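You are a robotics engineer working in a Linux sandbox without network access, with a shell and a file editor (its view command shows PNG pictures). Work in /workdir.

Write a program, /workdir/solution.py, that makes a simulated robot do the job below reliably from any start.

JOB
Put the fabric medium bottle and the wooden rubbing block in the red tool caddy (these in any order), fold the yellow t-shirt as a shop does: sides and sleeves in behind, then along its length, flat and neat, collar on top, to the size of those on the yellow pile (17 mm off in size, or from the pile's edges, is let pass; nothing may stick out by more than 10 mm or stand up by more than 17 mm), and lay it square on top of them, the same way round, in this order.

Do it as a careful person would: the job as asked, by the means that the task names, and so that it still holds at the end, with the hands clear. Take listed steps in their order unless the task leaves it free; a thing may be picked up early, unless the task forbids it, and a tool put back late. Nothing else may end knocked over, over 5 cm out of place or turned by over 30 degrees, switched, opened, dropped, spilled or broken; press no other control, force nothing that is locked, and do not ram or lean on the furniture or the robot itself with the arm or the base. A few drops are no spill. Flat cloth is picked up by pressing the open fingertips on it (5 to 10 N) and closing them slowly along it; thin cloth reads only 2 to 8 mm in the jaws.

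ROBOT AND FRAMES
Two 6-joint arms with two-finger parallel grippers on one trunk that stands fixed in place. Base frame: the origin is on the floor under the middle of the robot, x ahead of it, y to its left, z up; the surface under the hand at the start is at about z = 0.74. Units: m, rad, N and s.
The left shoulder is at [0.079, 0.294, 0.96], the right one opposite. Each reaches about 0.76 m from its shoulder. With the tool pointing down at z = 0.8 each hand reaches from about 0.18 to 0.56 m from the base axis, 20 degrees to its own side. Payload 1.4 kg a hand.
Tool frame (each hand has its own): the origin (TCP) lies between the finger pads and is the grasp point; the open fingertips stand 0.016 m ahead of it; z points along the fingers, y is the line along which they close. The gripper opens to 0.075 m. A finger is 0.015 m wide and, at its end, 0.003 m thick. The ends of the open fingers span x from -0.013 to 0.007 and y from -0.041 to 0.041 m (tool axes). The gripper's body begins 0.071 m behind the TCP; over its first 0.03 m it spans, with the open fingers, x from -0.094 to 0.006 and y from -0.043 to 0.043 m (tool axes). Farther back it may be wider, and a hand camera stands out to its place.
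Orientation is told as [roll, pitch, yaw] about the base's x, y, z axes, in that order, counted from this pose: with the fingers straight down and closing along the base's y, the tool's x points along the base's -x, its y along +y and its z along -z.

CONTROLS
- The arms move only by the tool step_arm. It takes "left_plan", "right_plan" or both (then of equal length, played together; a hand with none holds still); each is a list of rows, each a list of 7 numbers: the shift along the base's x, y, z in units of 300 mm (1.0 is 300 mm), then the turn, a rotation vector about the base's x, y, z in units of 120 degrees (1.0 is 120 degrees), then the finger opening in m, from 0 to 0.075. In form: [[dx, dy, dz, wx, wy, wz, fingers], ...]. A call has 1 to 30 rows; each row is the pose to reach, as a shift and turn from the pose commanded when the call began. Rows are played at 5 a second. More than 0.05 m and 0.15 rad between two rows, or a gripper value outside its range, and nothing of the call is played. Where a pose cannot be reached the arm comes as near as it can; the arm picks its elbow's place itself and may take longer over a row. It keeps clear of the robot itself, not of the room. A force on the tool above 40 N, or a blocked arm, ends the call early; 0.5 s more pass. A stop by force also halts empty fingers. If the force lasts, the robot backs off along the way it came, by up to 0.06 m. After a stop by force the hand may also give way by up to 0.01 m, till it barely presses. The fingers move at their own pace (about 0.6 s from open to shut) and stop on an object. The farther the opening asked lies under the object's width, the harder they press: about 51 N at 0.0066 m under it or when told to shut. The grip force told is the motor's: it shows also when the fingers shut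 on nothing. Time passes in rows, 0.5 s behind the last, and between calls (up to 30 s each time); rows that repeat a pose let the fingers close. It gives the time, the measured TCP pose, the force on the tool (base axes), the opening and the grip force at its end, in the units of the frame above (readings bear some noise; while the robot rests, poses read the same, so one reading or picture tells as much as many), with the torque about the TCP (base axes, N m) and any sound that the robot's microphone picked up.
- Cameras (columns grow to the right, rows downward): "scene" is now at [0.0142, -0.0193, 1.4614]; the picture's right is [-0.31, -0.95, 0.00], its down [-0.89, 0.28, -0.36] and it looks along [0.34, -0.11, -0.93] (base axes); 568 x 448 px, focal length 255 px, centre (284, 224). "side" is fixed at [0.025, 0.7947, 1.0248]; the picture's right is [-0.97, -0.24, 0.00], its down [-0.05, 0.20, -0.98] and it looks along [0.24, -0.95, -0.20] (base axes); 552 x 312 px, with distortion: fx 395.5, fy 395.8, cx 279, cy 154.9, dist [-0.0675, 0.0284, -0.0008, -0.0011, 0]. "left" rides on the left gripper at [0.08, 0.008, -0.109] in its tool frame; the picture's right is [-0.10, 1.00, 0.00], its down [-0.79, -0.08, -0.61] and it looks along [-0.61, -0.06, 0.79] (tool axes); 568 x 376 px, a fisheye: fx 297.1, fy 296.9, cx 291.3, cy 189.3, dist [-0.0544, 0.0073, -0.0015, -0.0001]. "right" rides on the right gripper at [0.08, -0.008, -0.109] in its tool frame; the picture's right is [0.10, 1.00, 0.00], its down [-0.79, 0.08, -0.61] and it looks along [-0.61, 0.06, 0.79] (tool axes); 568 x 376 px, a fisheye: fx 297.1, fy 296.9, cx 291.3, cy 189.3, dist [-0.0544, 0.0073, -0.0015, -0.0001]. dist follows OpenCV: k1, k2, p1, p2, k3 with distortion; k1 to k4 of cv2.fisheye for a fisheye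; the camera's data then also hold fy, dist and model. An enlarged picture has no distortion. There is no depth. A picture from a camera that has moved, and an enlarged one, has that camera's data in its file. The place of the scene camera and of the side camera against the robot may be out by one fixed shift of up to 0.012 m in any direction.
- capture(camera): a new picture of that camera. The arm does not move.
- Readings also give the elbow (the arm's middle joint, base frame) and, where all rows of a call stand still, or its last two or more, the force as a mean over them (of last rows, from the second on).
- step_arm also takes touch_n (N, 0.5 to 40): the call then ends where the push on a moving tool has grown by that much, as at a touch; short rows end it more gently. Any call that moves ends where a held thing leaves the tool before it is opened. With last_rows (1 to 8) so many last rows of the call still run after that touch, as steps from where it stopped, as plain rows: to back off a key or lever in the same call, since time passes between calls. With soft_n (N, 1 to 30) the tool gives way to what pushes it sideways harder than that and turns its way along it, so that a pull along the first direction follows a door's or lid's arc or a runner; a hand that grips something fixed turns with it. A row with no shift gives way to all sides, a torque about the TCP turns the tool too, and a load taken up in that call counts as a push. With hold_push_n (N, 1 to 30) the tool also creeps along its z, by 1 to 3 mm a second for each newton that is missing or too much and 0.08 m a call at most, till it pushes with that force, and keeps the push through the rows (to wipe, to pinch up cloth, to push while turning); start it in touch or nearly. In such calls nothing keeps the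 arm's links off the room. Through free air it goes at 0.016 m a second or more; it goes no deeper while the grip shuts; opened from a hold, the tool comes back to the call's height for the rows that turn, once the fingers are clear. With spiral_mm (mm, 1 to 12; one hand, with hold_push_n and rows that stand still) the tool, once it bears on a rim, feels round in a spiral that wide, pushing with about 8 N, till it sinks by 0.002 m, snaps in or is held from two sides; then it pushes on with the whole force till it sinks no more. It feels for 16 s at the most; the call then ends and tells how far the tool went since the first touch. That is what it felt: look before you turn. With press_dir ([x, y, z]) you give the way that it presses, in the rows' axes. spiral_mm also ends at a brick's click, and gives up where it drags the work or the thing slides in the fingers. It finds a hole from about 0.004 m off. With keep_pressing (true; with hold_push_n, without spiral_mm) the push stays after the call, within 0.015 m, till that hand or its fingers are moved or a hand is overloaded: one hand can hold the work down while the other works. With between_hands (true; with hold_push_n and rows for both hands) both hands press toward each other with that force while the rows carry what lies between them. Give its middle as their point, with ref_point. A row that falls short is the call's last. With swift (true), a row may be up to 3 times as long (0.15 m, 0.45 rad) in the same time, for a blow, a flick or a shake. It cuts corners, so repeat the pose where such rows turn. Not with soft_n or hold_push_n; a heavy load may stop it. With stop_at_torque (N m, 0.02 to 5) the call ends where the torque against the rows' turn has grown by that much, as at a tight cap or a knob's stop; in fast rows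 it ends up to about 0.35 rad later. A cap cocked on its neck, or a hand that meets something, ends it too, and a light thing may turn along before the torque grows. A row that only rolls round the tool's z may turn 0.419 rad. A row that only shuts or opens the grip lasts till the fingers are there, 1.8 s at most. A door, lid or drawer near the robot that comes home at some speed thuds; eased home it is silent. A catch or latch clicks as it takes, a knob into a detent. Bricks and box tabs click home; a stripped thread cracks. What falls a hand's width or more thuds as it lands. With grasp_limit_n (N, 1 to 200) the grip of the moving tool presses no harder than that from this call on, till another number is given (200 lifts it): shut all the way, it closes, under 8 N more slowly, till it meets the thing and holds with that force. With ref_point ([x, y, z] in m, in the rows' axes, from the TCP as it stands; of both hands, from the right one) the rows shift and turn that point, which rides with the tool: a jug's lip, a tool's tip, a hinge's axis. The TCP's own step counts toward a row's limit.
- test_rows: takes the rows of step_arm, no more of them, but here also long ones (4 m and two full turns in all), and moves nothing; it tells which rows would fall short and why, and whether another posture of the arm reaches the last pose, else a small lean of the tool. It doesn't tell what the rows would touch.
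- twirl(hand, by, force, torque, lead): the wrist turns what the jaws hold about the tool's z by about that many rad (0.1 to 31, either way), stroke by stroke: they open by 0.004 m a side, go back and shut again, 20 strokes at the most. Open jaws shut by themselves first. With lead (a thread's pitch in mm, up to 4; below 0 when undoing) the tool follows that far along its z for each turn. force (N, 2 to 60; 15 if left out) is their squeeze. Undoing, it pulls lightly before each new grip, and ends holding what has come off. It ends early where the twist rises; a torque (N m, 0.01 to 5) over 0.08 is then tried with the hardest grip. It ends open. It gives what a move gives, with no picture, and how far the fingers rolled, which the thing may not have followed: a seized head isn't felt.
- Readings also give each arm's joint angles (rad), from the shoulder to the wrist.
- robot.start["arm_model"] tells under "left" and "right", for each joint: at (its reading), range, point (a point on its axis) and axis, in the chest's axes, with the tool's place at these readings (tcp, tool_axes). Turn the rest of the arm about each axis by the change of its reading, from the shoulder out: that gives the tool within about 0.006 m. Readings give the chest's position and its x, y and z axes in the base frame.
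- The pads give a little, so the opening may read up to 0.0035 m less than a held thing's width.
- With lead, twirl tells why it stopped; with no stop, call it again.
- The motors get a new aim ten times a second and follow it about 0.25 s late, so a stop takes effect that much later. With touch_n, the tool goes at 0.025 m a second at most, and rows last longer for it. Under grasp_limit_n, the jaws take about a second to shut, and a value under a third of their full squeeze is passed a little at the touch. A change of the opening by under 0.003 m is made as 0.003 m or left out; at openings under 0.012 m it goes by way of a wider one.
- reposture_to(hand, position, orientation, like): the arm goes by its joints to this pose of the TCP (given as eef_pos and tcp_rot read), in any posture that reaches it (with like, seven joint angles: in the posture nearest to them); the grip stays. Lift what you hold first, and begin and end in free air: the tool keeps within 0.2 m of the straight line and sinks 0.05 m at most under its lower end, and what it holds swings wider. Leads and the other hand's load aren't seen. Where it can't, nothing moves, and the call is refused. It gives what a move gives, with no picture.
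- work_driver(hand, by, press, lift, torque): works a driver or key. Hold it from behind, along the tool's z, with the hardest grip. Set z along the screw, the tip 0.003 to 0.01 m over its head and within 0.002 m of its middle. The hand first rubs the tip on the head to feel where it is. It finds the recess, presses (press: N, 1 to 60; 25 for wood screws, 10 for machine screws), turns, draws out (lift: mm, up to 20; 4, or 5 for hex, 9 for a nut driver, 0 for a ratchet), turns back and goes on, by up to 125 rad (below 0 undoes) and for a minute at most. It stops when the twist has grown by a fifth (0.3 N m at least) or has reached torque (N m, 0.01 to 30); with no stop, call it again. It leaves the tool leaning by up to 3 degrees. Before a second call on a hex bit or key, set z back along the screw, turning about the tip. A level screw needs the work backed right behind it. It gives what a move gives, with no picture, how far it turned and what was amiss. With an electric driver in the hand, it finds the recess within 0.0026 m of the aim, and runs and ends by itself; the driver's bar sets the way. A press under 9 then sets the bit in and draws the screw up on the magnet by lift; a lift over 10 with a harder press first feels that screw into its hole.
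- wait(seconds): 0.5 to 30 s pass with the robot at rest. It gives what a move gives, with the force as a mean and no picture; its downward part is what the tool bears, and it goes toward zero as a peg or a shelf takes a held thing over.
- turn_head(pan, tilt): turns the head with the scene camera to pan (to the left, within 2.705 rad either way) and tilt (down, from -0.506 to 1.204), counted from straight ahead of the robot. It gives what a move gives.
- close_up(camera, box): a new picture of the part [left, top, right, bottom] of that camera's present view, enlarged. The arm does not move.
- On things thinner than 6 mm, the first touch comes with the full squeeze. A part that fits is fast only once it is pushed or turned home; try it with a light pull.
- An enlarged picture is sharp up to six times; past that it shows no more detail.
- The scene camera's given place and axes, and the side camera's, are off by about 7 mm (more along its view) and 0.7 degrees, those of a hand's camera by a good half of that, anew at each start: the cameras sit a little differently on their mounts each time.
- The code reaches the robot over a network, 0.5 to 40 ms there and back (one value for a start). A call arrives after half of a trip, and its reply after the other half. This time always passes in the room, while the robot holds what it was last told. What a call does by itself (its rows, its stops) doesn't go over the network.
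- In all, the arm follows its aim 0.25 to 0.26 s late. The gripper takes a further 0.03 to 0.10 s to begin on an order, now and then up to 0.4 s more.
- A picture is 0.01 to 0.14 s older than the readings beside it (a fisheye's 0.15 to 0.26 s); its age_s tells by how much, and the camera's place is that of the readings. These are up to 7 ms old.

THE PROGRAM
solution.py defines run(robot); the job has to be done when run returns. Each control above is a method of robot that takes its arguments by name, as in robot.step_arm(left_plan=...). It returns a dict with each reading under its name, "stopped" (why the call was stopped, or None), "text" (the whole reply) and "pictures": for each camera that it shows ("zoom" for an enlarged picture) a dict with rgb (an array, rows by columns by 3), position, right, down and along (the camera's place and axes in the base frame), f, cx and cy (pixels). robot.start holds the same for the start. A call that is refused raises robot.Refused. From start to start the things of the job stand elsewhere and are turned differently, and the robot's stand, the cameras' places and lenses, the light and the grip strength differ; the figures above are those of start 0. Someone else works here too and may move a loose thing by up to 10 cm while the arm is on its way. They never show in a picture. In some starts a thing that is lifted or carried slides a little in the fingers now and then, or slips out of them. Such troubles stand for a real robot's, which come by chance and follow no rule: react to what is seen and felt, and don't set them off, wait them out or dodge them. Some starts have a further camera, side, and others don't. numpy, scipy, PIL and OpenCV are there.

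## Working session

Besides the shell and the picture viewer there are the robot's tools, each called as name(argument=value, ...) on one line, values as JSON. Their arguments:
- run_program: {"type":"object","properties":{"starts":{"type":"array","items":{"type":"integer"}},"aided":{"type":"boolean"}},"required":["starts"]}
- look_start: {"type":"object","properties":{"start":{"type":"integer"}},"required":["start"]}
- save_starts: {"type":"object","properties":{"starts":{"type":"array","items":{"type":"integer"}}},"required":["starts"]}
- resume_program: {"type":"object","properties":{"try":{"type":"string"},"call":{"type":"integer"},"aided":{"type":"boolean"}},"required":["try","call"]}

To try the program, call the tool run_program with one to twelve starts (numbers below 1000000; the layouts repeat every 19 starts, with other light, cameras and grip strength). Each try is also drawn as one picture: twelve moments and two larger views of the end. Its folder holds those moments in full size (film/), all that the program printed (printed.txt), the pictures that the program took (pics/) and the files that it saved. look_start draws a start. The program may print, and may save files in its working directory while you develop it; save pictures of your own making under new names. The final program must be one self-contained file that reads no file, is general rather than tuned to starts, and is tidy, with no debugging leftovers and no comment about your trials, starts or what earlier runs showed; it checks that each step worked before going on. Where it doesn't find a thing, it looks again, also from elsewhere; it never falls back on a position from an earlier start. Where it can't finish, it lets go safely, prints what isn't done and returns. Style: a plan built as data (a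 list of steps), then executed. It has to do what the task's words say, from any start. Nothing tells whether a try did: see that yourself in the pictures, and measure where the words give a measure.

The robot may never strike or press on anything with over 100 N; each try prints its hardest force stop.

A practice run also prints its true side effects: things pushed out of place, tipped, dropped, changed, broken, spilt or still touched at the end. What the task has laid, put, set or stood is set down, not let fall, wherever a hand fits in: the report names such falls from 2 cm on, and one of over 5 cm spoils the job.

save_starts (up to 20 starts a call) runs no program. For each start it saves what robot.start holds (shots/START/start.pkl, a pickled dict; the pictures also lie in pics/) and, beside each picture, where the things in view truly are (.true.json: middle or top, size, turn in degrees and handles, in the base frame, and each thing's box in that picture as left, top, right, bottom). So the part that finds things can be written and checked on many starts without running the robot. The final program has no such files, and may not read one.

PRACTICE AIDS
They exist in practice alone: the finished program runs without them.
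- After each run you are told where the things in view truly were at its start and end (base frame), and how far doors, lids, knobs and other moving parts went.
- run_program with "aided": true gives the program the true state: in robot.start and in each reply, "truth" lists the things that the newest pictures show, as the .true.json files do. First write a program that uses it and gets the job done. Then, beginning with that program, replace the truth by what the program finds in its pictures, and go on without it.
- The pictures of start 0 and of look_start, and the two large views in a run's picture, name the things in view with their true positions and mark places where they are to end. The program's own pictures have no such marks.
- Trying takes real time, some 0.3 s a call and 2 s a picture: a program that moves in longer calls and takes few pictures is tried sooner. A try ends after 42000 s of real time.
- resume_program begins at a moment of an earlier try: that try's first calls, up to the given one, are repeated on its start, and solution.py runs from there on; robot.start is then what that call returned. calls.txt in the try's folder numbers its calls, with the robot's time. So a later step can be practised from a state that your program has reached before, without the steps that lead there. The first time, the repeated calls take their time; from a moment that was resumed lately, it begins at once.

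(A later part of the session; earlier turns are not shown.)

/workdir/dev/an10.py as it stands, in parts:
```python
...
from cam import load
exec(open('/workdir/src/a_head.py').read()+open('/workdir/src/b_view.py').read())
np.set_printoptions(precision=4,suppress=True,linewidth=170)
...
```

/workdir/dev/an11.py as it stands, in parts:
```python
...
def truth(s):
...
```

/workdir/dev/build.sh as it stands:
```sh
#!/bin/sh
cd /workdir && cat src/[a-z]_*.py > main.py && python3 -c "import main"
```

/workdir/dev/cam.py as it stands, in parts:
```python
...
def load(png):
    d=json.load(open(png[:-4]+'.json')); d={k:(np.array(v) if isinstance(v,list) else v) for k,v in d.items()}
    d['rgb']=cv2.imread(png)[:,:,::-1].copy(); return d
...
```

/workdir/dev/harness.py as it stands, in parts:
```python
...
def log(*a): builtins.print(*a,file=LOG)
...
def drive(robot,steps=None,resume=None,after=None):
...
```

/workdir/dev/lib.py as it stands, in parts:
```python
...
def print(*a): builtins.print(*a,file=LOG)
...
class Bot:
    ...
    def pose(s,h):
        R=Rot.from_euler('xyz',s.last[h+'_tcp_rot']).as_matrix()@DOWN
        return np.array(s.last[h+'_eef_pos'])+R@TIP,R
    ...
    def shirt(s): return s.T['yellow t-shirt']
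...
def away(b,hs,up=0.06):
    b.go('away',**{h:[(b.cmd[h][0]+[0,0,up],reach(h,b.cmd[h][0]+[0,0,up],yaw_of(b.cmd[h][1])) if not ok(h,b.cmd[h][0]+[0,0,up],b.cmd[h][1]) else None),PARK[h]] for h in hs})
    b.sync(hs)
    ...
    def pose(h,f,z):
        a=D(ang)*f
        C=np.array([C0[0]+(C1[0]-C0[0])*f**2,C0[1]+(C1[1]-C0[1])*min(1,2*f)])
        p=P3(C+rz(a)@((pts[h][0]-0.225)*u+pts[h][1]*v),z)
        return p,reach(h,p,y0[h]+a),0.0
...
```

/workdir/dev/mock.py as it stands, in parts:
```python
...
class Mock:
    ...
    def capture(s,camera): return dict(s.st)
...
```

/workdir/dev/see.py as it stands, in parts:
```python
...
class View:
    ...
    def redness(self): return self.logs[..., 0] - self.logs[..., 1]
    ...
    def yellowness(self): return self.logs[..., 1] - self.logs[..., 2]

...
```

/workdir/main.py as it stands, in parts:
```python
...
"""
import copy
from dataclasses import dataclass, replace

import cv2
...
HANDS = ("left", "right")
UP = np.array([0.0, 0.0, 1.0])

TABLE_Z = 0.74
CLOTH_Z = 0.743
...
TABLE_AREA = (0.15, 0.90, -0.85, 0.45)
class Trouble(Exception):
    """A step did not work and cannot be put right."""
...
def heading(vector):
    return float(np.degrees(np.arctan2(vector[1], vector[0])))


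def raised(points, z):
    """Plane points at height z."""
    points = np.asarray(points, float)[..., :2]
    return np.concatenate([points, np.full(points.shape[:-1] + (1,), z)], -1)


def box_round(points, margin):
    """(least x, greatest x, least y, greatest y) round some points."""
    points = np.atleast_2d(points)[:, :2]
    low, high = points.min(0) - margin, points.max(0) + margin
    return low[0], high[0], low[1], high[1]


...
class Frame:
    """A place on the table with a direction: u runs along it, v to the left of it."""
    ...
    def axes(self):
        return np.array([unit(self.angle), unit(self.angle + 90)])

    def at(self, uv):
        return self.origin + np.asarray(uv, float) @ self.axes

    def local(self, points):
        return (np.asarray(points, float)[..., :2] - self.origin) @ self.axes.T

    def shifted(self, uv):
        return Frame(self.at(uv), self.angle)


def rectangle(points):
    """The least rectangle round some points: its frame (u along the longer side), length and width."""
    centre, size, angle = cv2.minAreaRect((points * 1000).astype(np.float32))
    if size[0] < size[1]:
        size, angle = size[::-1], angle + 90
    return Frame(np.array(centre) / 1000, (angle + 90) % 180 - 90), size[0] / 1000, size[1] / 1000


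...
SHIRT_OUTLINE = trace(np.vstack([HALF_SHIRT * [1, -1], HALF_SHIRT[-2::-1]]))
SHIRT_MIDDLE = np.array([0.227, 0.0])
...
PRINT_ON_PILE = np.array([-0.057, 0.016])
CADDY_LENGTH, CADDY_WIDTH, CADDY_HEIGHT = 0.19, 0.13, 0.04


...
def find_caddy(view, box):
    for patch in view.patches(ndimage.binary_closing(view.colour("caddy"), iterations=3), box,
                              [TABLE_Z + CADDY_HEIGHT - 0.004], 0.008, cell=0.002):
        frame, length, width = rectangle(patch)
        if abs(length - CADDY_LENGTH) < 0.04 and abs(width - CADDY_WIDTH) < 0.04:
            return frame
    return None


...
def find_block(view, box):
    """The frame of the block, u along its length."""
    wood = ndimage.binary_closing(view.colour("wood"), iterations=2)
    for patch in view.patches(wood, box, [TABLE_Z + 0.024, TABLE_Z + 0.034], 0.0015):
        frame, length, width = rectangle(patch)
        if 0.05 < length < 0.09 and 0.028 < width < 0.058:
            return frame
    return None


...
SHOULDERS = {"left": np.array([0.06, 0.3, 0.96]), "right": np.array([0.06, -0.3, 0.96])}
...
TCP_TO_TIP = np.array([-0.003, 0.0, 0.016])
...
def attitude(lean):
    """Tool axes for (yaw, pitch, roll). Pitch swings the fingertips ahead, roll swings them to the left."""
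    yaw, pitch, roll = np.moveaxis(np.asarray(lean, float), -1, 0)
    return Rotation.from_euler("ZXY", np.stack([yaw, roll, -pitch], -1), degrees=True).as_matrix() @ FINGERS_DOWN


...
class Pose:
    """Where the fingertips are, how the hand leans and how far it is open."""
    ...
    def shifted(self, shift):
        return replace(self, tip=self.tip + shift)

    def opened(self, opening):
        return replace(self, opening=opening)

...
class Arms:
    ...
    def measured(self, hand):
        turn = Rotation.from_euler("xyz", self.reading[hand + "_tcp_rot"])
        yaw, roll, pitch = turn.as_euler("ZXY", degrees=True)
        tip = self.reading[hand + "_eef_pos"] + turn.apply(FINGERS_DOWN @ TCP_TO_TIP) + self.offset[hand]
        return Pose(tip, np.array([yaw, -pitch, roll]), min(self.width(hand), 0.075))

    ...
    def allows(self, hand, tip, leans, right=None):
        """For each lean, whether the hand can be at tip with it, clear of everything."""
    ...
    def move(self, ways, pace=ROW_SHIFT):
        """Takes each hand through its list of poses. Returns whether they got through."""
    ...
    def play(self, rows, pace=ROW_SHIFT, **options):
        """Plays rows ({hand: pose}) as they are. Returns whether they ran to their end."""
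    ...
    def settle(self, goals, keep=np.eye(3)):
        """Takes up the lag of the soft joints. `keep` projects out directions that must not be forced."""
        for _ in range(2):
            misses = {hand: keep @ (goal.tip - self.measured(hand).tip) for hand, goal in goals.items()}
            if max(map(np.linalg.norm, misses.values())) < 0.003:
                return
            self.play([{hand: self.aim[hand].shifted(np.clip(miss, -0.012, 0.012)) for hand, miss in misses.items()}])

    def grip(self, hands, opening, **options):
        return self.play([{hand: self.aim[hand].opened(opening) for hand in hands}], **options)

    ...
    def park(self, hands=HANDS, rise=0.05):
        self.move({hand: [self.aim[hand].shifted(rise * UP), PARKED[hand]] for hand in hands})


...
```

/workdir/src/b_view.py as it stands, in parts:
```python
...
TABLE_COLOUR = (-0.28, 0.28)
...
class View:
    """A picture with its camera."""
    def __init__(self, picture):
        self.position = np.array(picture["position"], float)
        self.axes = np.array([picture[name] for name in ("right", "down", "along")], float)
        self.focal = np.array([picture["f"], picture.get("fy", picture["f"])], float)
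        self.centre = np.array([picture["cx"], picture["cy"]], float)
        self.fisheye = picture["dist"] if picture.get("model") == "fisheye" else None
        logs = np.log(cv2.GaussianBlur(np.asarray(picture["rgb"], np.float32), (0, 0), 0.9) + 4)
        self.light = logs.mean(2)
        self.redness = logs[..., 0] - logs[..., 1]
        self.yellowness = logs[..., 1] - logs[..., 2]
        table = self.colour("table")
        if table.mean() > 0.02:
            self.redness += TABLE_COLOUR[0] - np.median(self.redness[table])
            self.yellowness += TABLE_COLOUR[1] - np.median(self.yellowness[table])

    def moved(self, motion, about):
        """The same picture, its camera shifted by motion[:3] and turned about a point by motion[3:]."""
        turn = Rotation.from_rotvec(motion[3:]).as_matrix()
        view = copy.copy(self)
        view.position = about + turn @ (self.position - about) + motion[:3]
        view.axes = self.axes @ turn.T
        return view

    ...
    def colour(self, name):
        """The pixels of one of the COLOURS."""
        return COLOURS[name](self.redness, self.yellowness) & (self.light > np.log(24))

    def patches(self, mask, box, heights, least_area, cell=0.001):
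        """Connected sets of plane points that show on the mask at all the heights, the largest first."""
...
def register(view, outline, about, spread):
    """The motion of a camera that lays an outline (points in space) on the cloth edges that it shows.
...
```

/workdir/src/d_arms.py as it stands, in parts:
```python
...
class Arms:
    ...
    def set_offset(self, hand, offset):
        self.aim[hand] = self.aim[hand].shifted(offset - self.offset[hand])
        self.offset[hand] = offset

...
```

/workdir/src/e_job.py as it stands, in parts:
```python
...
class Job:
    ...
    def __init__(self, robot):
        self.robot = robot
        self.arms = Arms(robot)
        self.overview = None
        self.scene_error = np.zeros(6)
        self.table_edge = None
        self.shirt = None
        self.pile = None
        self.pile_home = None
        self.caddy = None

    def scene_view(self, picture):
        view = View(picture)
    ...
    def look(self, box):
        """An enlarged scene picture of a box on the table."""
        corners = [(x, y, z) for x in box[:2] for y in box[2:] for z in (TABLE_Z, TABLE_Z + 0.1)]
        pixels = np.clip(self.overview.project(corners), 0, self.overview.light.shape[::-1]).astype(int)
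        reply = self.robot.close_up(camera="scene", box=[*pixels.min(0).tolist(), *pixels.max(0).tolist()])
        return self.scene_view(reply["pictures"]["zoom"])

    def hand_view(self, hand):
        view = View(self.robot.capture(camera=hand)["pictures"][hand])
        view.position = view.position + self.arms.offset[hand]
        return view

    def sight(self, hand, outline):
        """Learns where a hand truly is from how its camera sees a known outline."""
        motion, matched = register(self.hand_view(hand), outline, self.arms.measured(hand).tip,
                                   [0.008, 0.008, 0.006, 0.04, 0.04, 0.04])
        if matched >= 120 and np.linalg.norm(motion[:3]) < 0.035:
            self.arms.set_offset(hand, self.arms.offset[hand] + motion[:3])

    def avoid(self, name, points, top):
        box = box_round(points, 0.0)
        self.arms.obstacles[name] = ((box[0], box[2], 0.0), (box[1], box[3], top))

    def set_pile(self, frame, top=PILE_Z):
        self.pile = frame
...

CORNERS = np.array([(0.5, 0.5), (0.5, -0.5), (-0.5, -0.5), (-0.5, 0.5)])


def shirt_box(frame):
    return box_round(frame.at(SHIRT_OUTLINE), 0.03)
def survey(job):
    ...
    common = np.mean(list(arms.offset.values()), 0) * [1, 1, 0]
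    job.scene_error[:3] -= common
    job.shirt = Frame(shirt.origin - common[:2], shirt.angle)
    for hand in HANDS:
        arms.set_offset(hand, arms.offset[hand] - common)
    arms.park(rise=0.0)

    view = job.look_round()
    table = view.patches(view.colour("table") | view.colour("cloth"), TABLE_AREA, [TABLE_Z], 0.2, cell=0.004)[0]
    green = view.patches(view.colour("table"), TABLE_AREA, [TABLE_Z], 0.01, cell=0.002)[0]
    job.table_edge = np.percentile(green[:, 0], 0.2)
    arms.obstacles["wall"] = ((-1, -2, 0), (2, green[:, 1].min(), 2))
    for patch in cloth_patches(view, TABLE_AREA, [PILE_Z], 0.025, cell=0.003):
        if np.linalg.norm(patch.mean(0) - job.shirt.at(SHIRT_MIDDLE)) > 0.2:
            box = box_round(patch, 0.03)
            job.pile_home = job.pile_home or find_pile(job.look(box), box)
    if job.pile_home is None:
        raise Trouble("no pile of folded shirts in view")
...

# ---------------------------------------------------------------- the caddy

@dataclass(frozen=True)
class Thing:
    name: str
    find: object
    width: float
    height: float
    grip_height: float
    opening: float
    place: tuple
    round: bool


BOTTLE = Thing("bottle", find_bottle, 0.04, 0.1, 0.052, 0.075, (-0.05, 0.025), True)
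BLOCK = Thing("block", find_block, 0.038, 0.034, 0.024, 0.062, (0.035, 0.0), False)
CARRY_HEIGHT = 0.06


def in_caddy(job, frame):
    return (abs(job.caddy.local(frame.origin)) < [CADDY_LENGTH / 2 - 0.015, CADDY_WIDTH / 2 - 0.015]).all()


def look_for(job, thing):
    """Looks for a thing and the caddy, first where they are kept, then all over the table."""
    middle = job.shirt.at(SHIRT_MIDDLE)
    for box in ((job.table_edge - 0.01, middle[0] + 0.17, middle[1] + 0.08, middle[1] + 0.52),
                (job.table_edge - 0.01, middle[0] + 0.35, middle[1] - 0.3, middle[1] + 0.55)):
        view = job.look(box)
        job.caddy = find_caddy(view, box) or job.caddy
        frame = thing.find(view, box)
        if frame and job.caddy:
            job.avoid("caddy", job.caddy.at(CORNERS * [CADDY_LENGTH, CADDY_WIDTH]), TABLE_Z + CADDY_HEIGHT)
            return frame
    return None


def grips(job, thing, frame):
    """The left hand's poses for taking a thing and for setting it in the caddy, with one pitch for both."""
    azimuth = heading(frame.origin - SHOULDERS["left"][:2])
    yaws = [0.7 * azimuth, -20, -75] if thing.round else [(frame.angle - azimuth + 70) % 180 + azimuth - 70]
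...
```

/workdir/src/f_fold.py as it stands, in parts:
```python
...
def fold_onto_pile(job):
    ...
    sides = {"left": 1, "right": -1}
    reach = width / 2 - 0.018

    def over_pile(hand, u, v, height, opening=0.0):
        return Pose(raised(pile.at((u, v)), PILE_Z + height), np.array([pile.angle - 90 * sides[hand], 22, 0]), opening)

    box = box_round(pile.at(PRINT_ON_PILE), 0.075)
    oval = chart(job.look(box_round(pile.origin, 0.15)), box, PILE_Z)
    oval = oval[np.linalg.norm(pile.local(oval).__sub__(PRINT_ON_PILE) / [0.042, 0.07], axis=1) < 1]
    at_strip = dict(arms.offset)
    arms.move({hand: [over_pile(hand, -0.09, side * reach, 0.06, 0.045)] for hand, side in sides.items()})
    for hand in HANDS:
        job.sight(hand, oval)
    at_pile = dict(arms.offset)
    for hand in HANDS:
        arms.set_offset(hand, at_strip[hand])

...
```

```bash
cd /workdir && python3 - <<'E'
import re
p='src/b_view.py'; s=open(p).read()
s=s.replace('''            self.yellowness += TABLE_COLOUR[1] - np.median(self.yellowness[table])
''','''            self.yellowness += TABLE_COLOUR[1] - np.median(self.yellowness[table])
        overexposed = logs[..., 0] > np.log(252)
        self.redness[overexposed] = np.maximum(self.redness[overexposed], 0.1)
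''')
open(p,'w').write(s)
p='src/c_find.py'; s=open(p).read()
s=s.replace('''CADDY_LENGTH, CADDY_WIDTH, CADDY_HEIGHT = 0.19, 0.13, 0.04
''','''CADDY_SIZE, CADDY_HEIGHT = np.array([0.19, 0.13]), 0.04
''')
s=s.replace('''[TABLE_Z + CADDY_HEIGHT - 0.004], 0.008, cell=0.002):
        frame, length, width = rectangle(patch)
        if abs(length - CADDY_LENGTH) < 0.04 and abs(width - CADDY_WIDTH) < 0.04:''','''[TABLE_Z + 0.008, TABLE_Z + CADDY_HEIGHT - 0.002], 0.008, cell=0.002):
        frame, *size = rectangle(patch)
        if np.abs(size - CADDY_SIZE).max() < 0.028:''')
s=s.replace('''    wood = ndimage.binary_closing(view.colour("wood"), iterations=2)''','''    wood = ndimage.binary_closing(view.colour("wood") & ~view.colour("cloth"), iterations=2)''')
open(p,'w').write(s)
p='src/a_head.py'; s=open(p).read()
s=s.replace('''UP = np.array([0.0, 0.0, 1.0])
''','''UP = np.array([0.0, 0.0, 1.0])
CORNERS = np.array([(0.5, 0.5), (0.5, -0.5), (-0.5, -0.5), (-0.5, 0.5)])
''')
open(p,'w').write(s)
p='src/e_job.py'; s=open(p).read()
s=s.replace('''CORNERS = np.array([(0.5, 0.5), (0.5, -0.5), (-0.5, -0.5), (-0.5, 0.5)])


''','')
s=s.replace('''    table = view.patches(view.colour("table") | view.colour("cloth"), TABLE_AREA, [TABLE_Z], 0.2, cell=0.004)[0]
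''','')
s=s.replace('''        self.caddy = None
''','''        self.caddy = None
        self.things = {}
''')
i=s.index('# ---------------------------------------------------------------- the caddy')
s=s[:i]+'''# ---------------------------------------------------------------- the caddy

@dataclass(frozen=True)
class Thing:
    """Something to be put away. `place` and `set_yaws` are in the caddy's frame."""
    name: str
    find: object
    size: tuple
    height: float
    grip_height: float
    opening: float
    place: tuple
    set_yaws: tuple


BOTTLE = Thing("bottle", find_bottle, (0.04, 0.04), 0.1, 0.052, 0.075, (-0.05, 0.018), (-10, -30, 10))
BLOCK = Thing("block", find_block, (0.07, 0.042), 0.034, 0.026, 0.064, (0.032, -0.003), (12, 24, 36))
CARRY_HEIGHT = 0.06
CADDY_VIEWPOINT = (-0.05, -0.15)


def in_caddy(job, frame):
    return (abs(job.caddy.local(frame.origin)) < CADDY_SIZE / 2 - 0.015).all()


def look_for(job, thing):
    """Looks for a thing and the caddy, first where they are kept, then all over the table."""
    middle = job.shirt.at(SHIRT_MIDDLE)
    for box in ((job.table_edge - 0.01, middle[0] + 0.17, middle[1] + 0.08, middle[1] + 0.52),
                (job.table_edge - 0.01, middle[0] + 0.35, middle[1] - 0.3, middle[1] + 0.6)):
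        view = job.look(box)
        job.caddy = find_caddy(view, box) or job.caddy
        job.things = {other: other.find(view, box) for other in (BOTTLE, BLOCK)}
        if job.things[thing] and job.caddy:
            job.avoid("caddy", job.caddy.at(CORNERS * CADDY_SIZE), TABLE_Z + CADDY_HEIGHT)
            return job.things[thing]
    return None


def finger_room(job, thing, grip):
    """The least gap between the open fingers, set round `grip`, and whatever stands beside a thing."""
    fingers = grip.at([(0, side * (thing.opening / 2 + 0.003)) for side in (1, -1)])
    others = [(frame, other.size) for other, frame in job.things.items() if frame and other is not thing]
    return min(np.linalg.norm(np.maximum(abs(frame.local(fingers)) - np.divide(size, 2), 0), axis=1).min()
               for frame, size in others + [(job.caddy, CADDY_SIZE)])


def hold_pose(thing, point, floor, lean):
    return Pose(raised(point, TABLE_Z + floor + thing.grip_height) + attitude(lean) @ TCP_TO_TIP, lean, thing.opening)


def grips(job, thing, frame):
    """The left hand's poses for taking a thing and for setting it in the caddy, with one pitch for both."""
    azimuth = heading(frame.origin - SHOULDERS["left"][:2])
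    if thing is BOTTLE:
        yaws = sorted(0.7 * azimuth + np.array(sorted(range(-80, 81, 10), key=abs)),
                      key=lambda yaw: -min(finger_room(job, thing, Frame(frame.origin, yaw)), 0.025))
    else:
        yaws = [(frame.angle - azimuth + 70) % 180 + azimuth - 70]
    for yaw, pitch, set_yaw in itertools.product(yaws, sorted(range(-36, 40, 2), key=abs), thing.set_yaws):
        poses = (hold_pose(thing, frame.origin, 0.0, (yaw, pitch, 0)),
                 hold_pose(thing, job.caddy.at(thing.place), 0.004, (job.caddy.angle + set_yaw, pitch, 0)))
        if all(job.arms.allows("left", pose.tip, pose.lean)[0] for pose in poses):
            return poses
    raise Trouble(f"the {thing.name} is out of reach")


def hover_over(job, thing, frame):
    """Brings the left hand over a thing, following it if it has been moved. Returns where its camera sees it."""
    for _ in range(3):
        take, _ = grips(job, thing, frame)
        job.arms.move({"left": [replace(take, tip=raised(take.tip, max(TABLE_Z + thing.height + 0.03, 0.825)))]})
        seen = thing.find(job.hand_view("left"), box_round(frame.origin, 0.15))
        if seen is None or np.linalg.norm(seen.origin - frame.origin) < 0.025:
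            return seen
        frame = seen
    return None


def holds(job, thing):
    return abs(job.arms.width("left") - thing.size[1]) < 0.011


def pick_up(job, thing, take):
    arms = job.arms
    arms.move({"left": [replace(take, tip=raised(take.tip, arms.aim["left"].tip[2])), take.shifted(0.035 * UP)]}, 0.03)
    arms.settle({"left": take.shifted(0.035 * UP)})
    arms.play([{"left": arms.aim["left"].shifted(-0.036 * UP)}], pace=0.01, touch_n=12)
    if arms.measured("left").tip[2] > take.tip[2] + 0.009:
        return False
    arms.grip(["left"], 0.0, grasp_limit_n=35)
    return holds(job, thing) and arms.move({"left": [take.shifted(CARRY_HEIGHT * UP).opened(0.0)]}, 0.03)


def set_in_caddy(job, thing, put):
    """Looks at the caddy from beside it, then lowers what the left hand holds onto its floor."""
    arms = job.arms
    above = put.shifted(CARRY_HEIGHT * UP).opened(0.0)
    if not arms.move({"left": [replace(above, tip=raised(job.caddy.at(CADDY_VIEWPOINT), above.tip[2]))]}, 0.03):
        return
    caddy = find_caddy(job.hand_view("left"), box_round(job.caddy.origin, 0.25)) or job.caddy
    above = above.shifted(raised(caddy.at(thing.place) - job.caddy.at(thing.place), 0.0))
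    if not arms.move({"left": [above.shifted(raised(-0.1 * caddy.axes[1], 0.0)), above]}, 0.03):
        return
    for _ in range(2):
        arms.settle({"left": above})
        arms.play([{"left": arms.aim["left"].shifted(-(CARRY_HEIGHT + 0.012) * UP)}], pace=0.008, touch_n=6)
        if arms.measured("left").tip[2] < put.tip[2] + 0.024 or not holds(job, thing):
            return
        inward = caddy.at(np.multiply(thing.place, (0.6, 0))) - caddy.at(thing.place)
        arms.play([{"left": above}, {"left": (above := above.shifted(raised(inward, 0.0)))}], pace=0.03)


def set_down_and_clear(job, hand, thing):
    """Lowers whatever the hand still holds until it is borne, opens the fingers and parks the hand."""
    arms = job.arms
    lowest = TABLE_Z + thing.grip_height - 0.024
    if holds(job, thing) and arms.measured(hand).tip[2] > lowest + 0.036:
        arms.play([{hand: replace(arms.aim[hand], tip=raised(arms.aim[hand].tip, lowest))}], pace=0.008, touch_n=6)
    arms.grip([hand], max(0.056, arms.aim[hand].opening), grasp_limit_n=200)
    arms.park([hand], rise=max(0.88 - arms.aim[hand].tip[2], 0.0))


def put_in_caddy(job, thing):
    for _ in range(6):
        frame = look_for(job, thing)
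        if frame is None:
            continue
        if in_caddy(job, frame):
            job.avoid(thing.name, frame.at(CORNERS * 0.024), TABLE_Z + thing.height + 0.004)
            return
        frame = hover_over(job, thing, frame)
        if frame:
            take, put = grips(job, thing, frame)
            if pick_up(job, thing, take):
                set_in_caddy(job, thing, put)
        set_down_and_clear(job, "left", thing)
    raise Trouble(f"the {thing.name} is not in the caddy")
'''
open(p,'w').write(s)
p='src/a_head.py'; s=open(p).read()
s=s.replace('import copy\n','import copy\nimport itertools\n'); open(p,'w').write(s)
p='src/f_fold.py'; s=open(p).read()
s=s.replace('pile.local(oval).__sub__(PRINT_ON_PILE) / [0.042, 0.07]','(pile.local(oval) - PRINT_ON_PILE) / [0.042, 0.07]'); open(p,'w').write(s)
E
sh dev/build.sh && cat > dev/an13.py <<'E'
import sys,glob,json; sys.path.insert(0,'/workdir/dev'); sys.path.insert(0,'/workdir')
from cam import load
from main import *
from an11 import truth
np.set_printoptions(precision=3,suppress=True,linewidth=170)
for d in sorted(glob.glob('runs/013_start*')):
    s=int(d.split('start')[1]); T=truth(s)
    for f in sorted(glob.glob(d+'/pics/0[1-9]*_left.png')+glob.glob(d+'/pics/01[2-3]_zoom.png')):
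        v=View(load(f)); out=[]
        for fn,n in((find_caddy,'red tool caddy'),(find_bottle,'fabric medium bottle'),(find_block,'wooden rubbing block')):
            t=np.array(T[n]['centre'][:2]); r=fn(v,box_round(t,.2))
            out.append(None if r is None else (((r.origin-t)*1000).round().astype(int).tolist(),round(r.angle-T[n]['yaw']-90) if fn is not find_bottle else 0))
        print(f[5:],out)
E
python3 dev/an13.py
```

```text
013_start0/pics/012_zoom.png [([5, 6], 1), ([6, 2], 0), ([5, 1], 1)]
013_start0/pics/014_left.png [([-28, -5], 0), ([-10, 0], 0), None]
013_start0/pics/030_left.png [None, ([60, 119], 0), ([-12, -13], 2)]
013_start10/pics/012_zoom.png [([8, 3], 0), ([6, -3], 0), ([7, -1], 0)]
013_start10/pics/014_left.png [([2, -13], -1), ([-9, -8], 0), ([-10, -11], 2)]
013_start10/pics/029_left.png [([-11, -21], 0), ([4, 107], 0), ([-13, -15], 0)]
013_start18/pics/012_zoom.png [([17, -8], 0), ([14, -9], 0), ([14, -11], 0)]
013_start18/pics/014_left.png [([3, -4], 0), ([-4, -2], 0), ([-10, 9], -1)]
013_start18/pics/030_left.png [([-10, -6], -1), None, ([-5, -4], -5)]
013_start2/pics/012_zoom.png [([11, 7], 0), ([7, 4], 0), ([6, 4], 0)]
013_start2/pics/014_left.png [([-17, 14], -1), ([-9, 9], 0), ([-18, 12], 1)]
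013_start2/pics/030_left.png [None, None, ([-4, 8], 1)]
013_start4/pics/012_zoom.png [([18, 22], 1), ([13, 15], 0), ([16, 17], 0)]
013_start4/pics/014_left.png [([-14, -20], -3), ([-18, -14], 0), None]
013_start7/pics/012_zoom.png [([12, 19], 0), ([7, 16], 0), ([8, 20], 1)]
013_start7/pics/014_left.png [([13, -7], 0), ([3, -8], 0), ([8, -14], -3)]
013_start7/pics/029_left.png [None, ([0, 130], 0), ([8, -26], 0)]
013_start7/pics/034_left.png [None, ([3, 163], 0), ([16, -10], -1)]
013_start7/pics/036_left.png [([21, 11], 5), ([3, 175], 0), ([17, 0], -1)]
```

```bash
cd /workdir && python3 - <<'E'
p='src/e_job.py'; s=open(p).read()
a=s.index('    def hand_view(self, hand):'); b=s.index('    def avoid(self')
s=s[:a]+'''    def sight(self, hand, outline):
        """Learns where a hand truly is from how its camera sees a known outline. Returns the camera's view."""
        view = View(self.robot.capture(camera=hand)["pictures"][hand])
        view.position = view.position + self.arms.offset[hand]
        tip = self.arms.measured(hand).tip
        motion, matched = register(view, outline, tip, [0.008, 0.008, 0.006, 0.04, 0.04, 0.04])
        if matched < 120 or np.linalg.norm(motion[:3]) > 0.035:
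            return view
        self.arms.set_offset(hand, self.arms.offset[hand] + motion[:3])
        return view.moved(motion, tip)

'''+s[b:]
s=s.replace('job.hand_view("left")','job.sight("left", raised(job.shirt.at(SHIRT_OUTLINE), CLOTH_Z))')
s=s.replace('''        seen = thing.find(job.sight("left", raised(job.shirt.at(SHIRT_OUTLINE), CLOTH_Z)), box_round(frame.origin, 0.15))''','''        seen = thing.find(left_hand_view(job), box_round(frame.origin, 0.15))''')
s=s.replace('''find_caddy(job.sight("left", raised(job.shirt.at(SHIRT_OUTLINE), CLOTH_Z)), box''','''find_caddy(left_hand_view(job), box''')
s=s.replace('''def hover_over(job''','''def left_hand_view(job):
    return job.sight("left", raised(job.shirt.at(SHIRT_OUTLINE), CLOTH_Z))


def hover_over(job''')
open(p,'w').write(s)
E
sh dev/build.sh && cat > solution.py <<'E'
import sys; sys.path.insert(0,'/workdir/dev')
from harness import *
def after(k,job,spy):
    if k==2:
        for n in ('fabric medium bottle','wooden rubbing block','red tool caddy'): log(spy.T.get(n))
def run(robot):
    job=drive(robot,after=after)
E
```

```text
(no output)
```

run_program(starts=[10,18,4,7,2,17], aided=true)

```text
start 10: the program ran to its end; ended at 191 s after 125 calls; force stops 6, the hardest at 108 N; side effects: tee pile was pushed out of place; picture: runs/014_start10/film.png
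truly, at the start (base frame, m): fabric medium bottle middle [0.328, 0.014, 0.79], turned -85.0 degrees; tool caddy top [0.398, 0.195, 0.744], turned -90.0 degrees; wooden rubbing block middle [0.43, 0.013, 0.757], turned -71.0 degrees; yellow t-shirt middle [0.474, -0.19, 0.742], its own corners (two of the hem, then the upper outer ends) [[0.243, -0.023, 0.742], [0.243, -0.356, 0.742], [0.589, -0.442, 0.743], [0.589, 0.062, 0.743]], the middle of its top edge [0.677, -0.19, 0.742], 100% lying open; red tool caddy middle [0.398, 0.195, 0.76], turned -90.0 degrees; folded yellow t-shirt middle [0.368, -0.542, 0.771], turned -95.0 degrees; folded yellow t-shirt middle [0.378, -0.544, 0.75], turned -98.0 degrees
truly, at the end (base frame, m): fabric medium bottle middle [0.351, 0.22, 0.794], turned -62.0 degrees; tool caddy top [0.398, 0.195, 0.744], turned -90.0 degrees; wooden rubbing block middle [0.434, 0.194, 0.761], turned -76.0 degrees; yellow t-shirt middle [0.459, -0.078, 0.747], its own corners (two of the hem, then the upper outer ends) [[0.223, -0.053, 0.742], [0.237, -0.15, 0.742], [0.568, -0.025, 0.745], [0.555, -0.1, 0.741]], the middle of its top edge [0.657, -0.06, 0.742], 52% lying open; red tool caddy middle [0.398, 0.195, 0.76], turned -90.0 degrees
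FAILED at 5 Trouble('the pile does not come within reach of both hands')

start 18: the program ran to its end; ended at 136 s after 101 calls; force stops 0; side effects: none; picture: runs/014_start18/film.png
truly, at the start (base frame, m): fabric medium bottle middle [0.271, 0.187, 0.79], turned -87.0 degrees; tool caddy top [0.348, 0.295, 0.744], turned -90.0 degrees; wooden rubbing block middle [0.315, 0.126, 0.757], turned -94.0 degrees; yellow t-shirt middle [0.424, -0.09, 0.742], its own corners (two of the hem, then the upper outer ends) [[0.193, 0.077, 0.742], [0.193, -0.256, 0.742], [0.539, -0.342, 0.743], [0.539, 0.162, 0.743]], the middle of its top edge [0.627, -0.09, 0.742], 100% lying open; red tool caddy middle [0.348, 0.295, 0.76], turned -90.0 degrees
truly, at the end (base frame, m): fabric medium bottle middle [0.3, 0.318, 0.794], turned -35.0 degrees; tool caddy top [0.348, 0.296, 0.744], turned -90.0 degrees; wooden rubbing block middle [0.38, 0.303, 0.761], turned -75.0 degrees; yellow t-shirt middle [0.389, -0.021, 0.754], its own corners (two of the hem, then the upper outer ends) [[0.169, -0.039, 0.741], [0.165, -0.056, 0.758], [0.506, -0.032, 0.745], [0.501, -0.13, 0.742]], the middle of its top edge [0.577, 0.009, 0.751], 32% lying open; red tool caddy middle [0.348, 0.296, 0.76], turned -90.0 degrees
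FAILED at 5 Trouble('the shirt is not in view')

start 4: the program ran to its end; ended at 210 s after 154 calls; force stops 1, the hardest at 43 N; side effects: tee pile was pushed out of place; picture: runs/014_start4/film.png
truly, at the start (base frame, m): fabric medium bottle middle [0.442, 0.109, 0.79], turned -67.0 degrees; tool caddy top [0.498, 0.245, 0.744], turned -90.0 degrees; wooden rubbing block middle [0.563, 0.14, 0.757], turned -83.0 degrees; yellow t-shirt middle [0.574, -0.14, 0.742], its own corners (two of the hem, then the upper outer ends) [[0.343, 0.027, 0.742], [0.343, -0.306, 0.742], [0.689, -0.392, 0.743], [0.689, 0.113, 0.743]], the middle of its top edge [0.777, -0.14, 0.742], 100% lying open; red tool caddy middle [0.498, 0.245, 0.76], turned -90.0 degrees
truly, at the end (base frame, m): fabric medium bottle middle [0.462, 0.275, 0.794], turned -54.0 degrees; tool caddy top [0.498, 0.245, 0.744], turned -91.0 degrees; wooden rubbing block middle [0.532, 0.246, 0.761], turned -77.0 degrees; yellow t-shirt middle [0.439, -0.03, 0.771], its own corners (two of the hem, then the upper outer ends) [[0.417, 0.04, 0.748], [0.327, -0.081, 0.743], [0.543, -0.14, 0.742], [0.416, -0.032, 0.741]], the middle of its top edge [0.459, -0.002, 0.745], 23% lying open; red tool caddy middle [0.498, 0.245, 0.76], turned -91.0 degrees
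FAILED at 6 Trouble('the shirt slipped out of the fingers')

start 7: the program ran to its end; ended at 104 s after 73 calls; force stops 0; side effects: none; picture: runs/014_start7/film.png
truly, at the start (base frame, m): fabric medium bottle middle [0.397, 0.075, 0.79], turned -88.0 degrees; tool caddy top [0.448, 0.195, 0.744], turned -90.0 degrees; wooden rubbing block middle [0.487, 0.021, 0.757], turned -52.0 degrees; yellow t-shirt middle [0.524, -0.19, 0.742], its own corners (two of the hem, then the upper outer ends) [[0.293, -0.023, 0.742], [0.293, -0.356, 0.742], [0.639, -0.442, 0.743], [0.639, 0.062, 0.743]], the middle of its top edge [0.727, -0.19, 0.742], 100% lying open; red tool caddy middle [0.448, 0.195, 0.76], turned -90.0 degrees
truly, at the end (base frame, m): fabric medium bottle middle [0.4, 0.208, 0.794], turned -53.0 degrees; tool caddy top [0.448, 0.195, 0.744], turned -90.0 degrees; wooden rubbing block middle [0.484, 0.194, 0.761], turned -64.0 degrees; yellow t-shirt middle [0.495, -0.165, 0.747], its own corners (two of the hem, then the upper outer ends) [[0.272, -0.094, 0.742], [0.265, -0.292, 0.742], [0.613, -0.384, 0.742], [0.582, -0.132, 0.741]], the middle of its top edge [0.694, -0.129, 0.742], 73% lying open; red tool caddy middle [0.448, 0.195, 0.76], turned -90.0 degrees
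FAILED at 4 Trouble('the shirt is out of reach')

start 2: the program ran to its end; ended at 185 s after 119 calls; force stops 0; side effects: tee pile was pushed out of place; picture: runs/014_start2/film.png
truly, at the start (base frame, m): fabric medium bottle middle [0.3, -0.044, 0.79], turned -109.0 degrees; tool caddy top [0.448, 0.095, 0.744], turned -90.0 degrees; wooden rubbing block middle [0.458, -0.025, 0.757], turned -112.0 degrees; yellow t-shirt middle [0.524, -0.29, 0.742], its own corners (two of the hem, then the upper outer ends) [[0.293, -0.123, 0.742], [0.293, -0.456, 0.742], [0.639, -0.542, 0.743], [0.639, -0.038, 0.743]], the middle of its top edge [0.727, -0.29, 0.742], 100% lying open; red tool caddy middle [0.448, 0.095, 0.76], turned -90.0 degrees
truly, at the end (base frame, m): fabric medium bottle middle [0.409, 0.129, 0.794], turned -79.0 degrees; tool caddy top [0.448, 0.095, 0.744], turned -90.0 degrees; wooden rubbing block middle [0.494, 0.103, 0.761], turned -78.0 degrees; yellow t-shirt middle [0.492, -0.088, 0.749], its own corners (two of the hem, then the upper outer ends) [[0.261, -0.054, 0.742], [0.28, -0.137, 0.742], [0.625, -0.043, 0.745], [0.581, -0.122, 0.741]], the middle of its top edge [0.682, -0.096, 0.742], 48% lying open
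FAILED at 5 Trouble('the pile is not in view')

start 17: the program ran to its end; ended at 211 s after 138 calls; force stops 2, the hardest at 46 N; side effects: tee pile was pushed out of place; picture: runs/014_start17/film.png
truly, at the start (base frame, m): fabric medium bottle middle [0.247, -0.006, 0.79], turned -114.0 degrees; tool caddy top [0.348, 0.145, 0.744], turned -90.0 degrees; wooden rubbing block middle [0.443, 0.043, 0.757], turned -90.0 degrees; yellow t-shirt middle [0.424, -0.24, 0.742], its own corners (two of the hem, then the upper outer ends) [[0.193, -0.073, 0.742], [0.193, -0.406, 0.742], [0.539, -0.492, 0.743], [0.539, 0.012, 0.743]], the middle of its top edge [0.627, -0.24, 0.742], 100% lying open; red tool caddy middle [0.348, 0.145, 0.76], turned -90.0 degrees
truly, at the end (base frame, m): fabric medium bottle middle [0.318, 0.185, 0.794], turned -83.0 degrees; tool caddy top [0.349, 0.156, 0.744], turned -87.0 degrees; wooden rubbing block middle [0.387, 0.182, 0.761], turned -78.0 degrees; yellow t-shirt middle [0.468, -0.079, 0.748], its own corners (two of the hem, then the upper outer ends) [[0.227, -0.03, 0.742], [0.26, -0.069, 0.742], [0.599, -0.06, 0.745], [0.558, -0.132, 0.741]], the middle of its top edge [0.665, -0.083, 0.742], 49% lying open; title plaque middle [0.468, 0.625, 0.767], turned -90.0 degrees; flank fin middle [0.528, 0.574, 0.771], turned -90.0 degrees
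FAILED at 5 Trouble('the pile does not come within reach of both hands')
```

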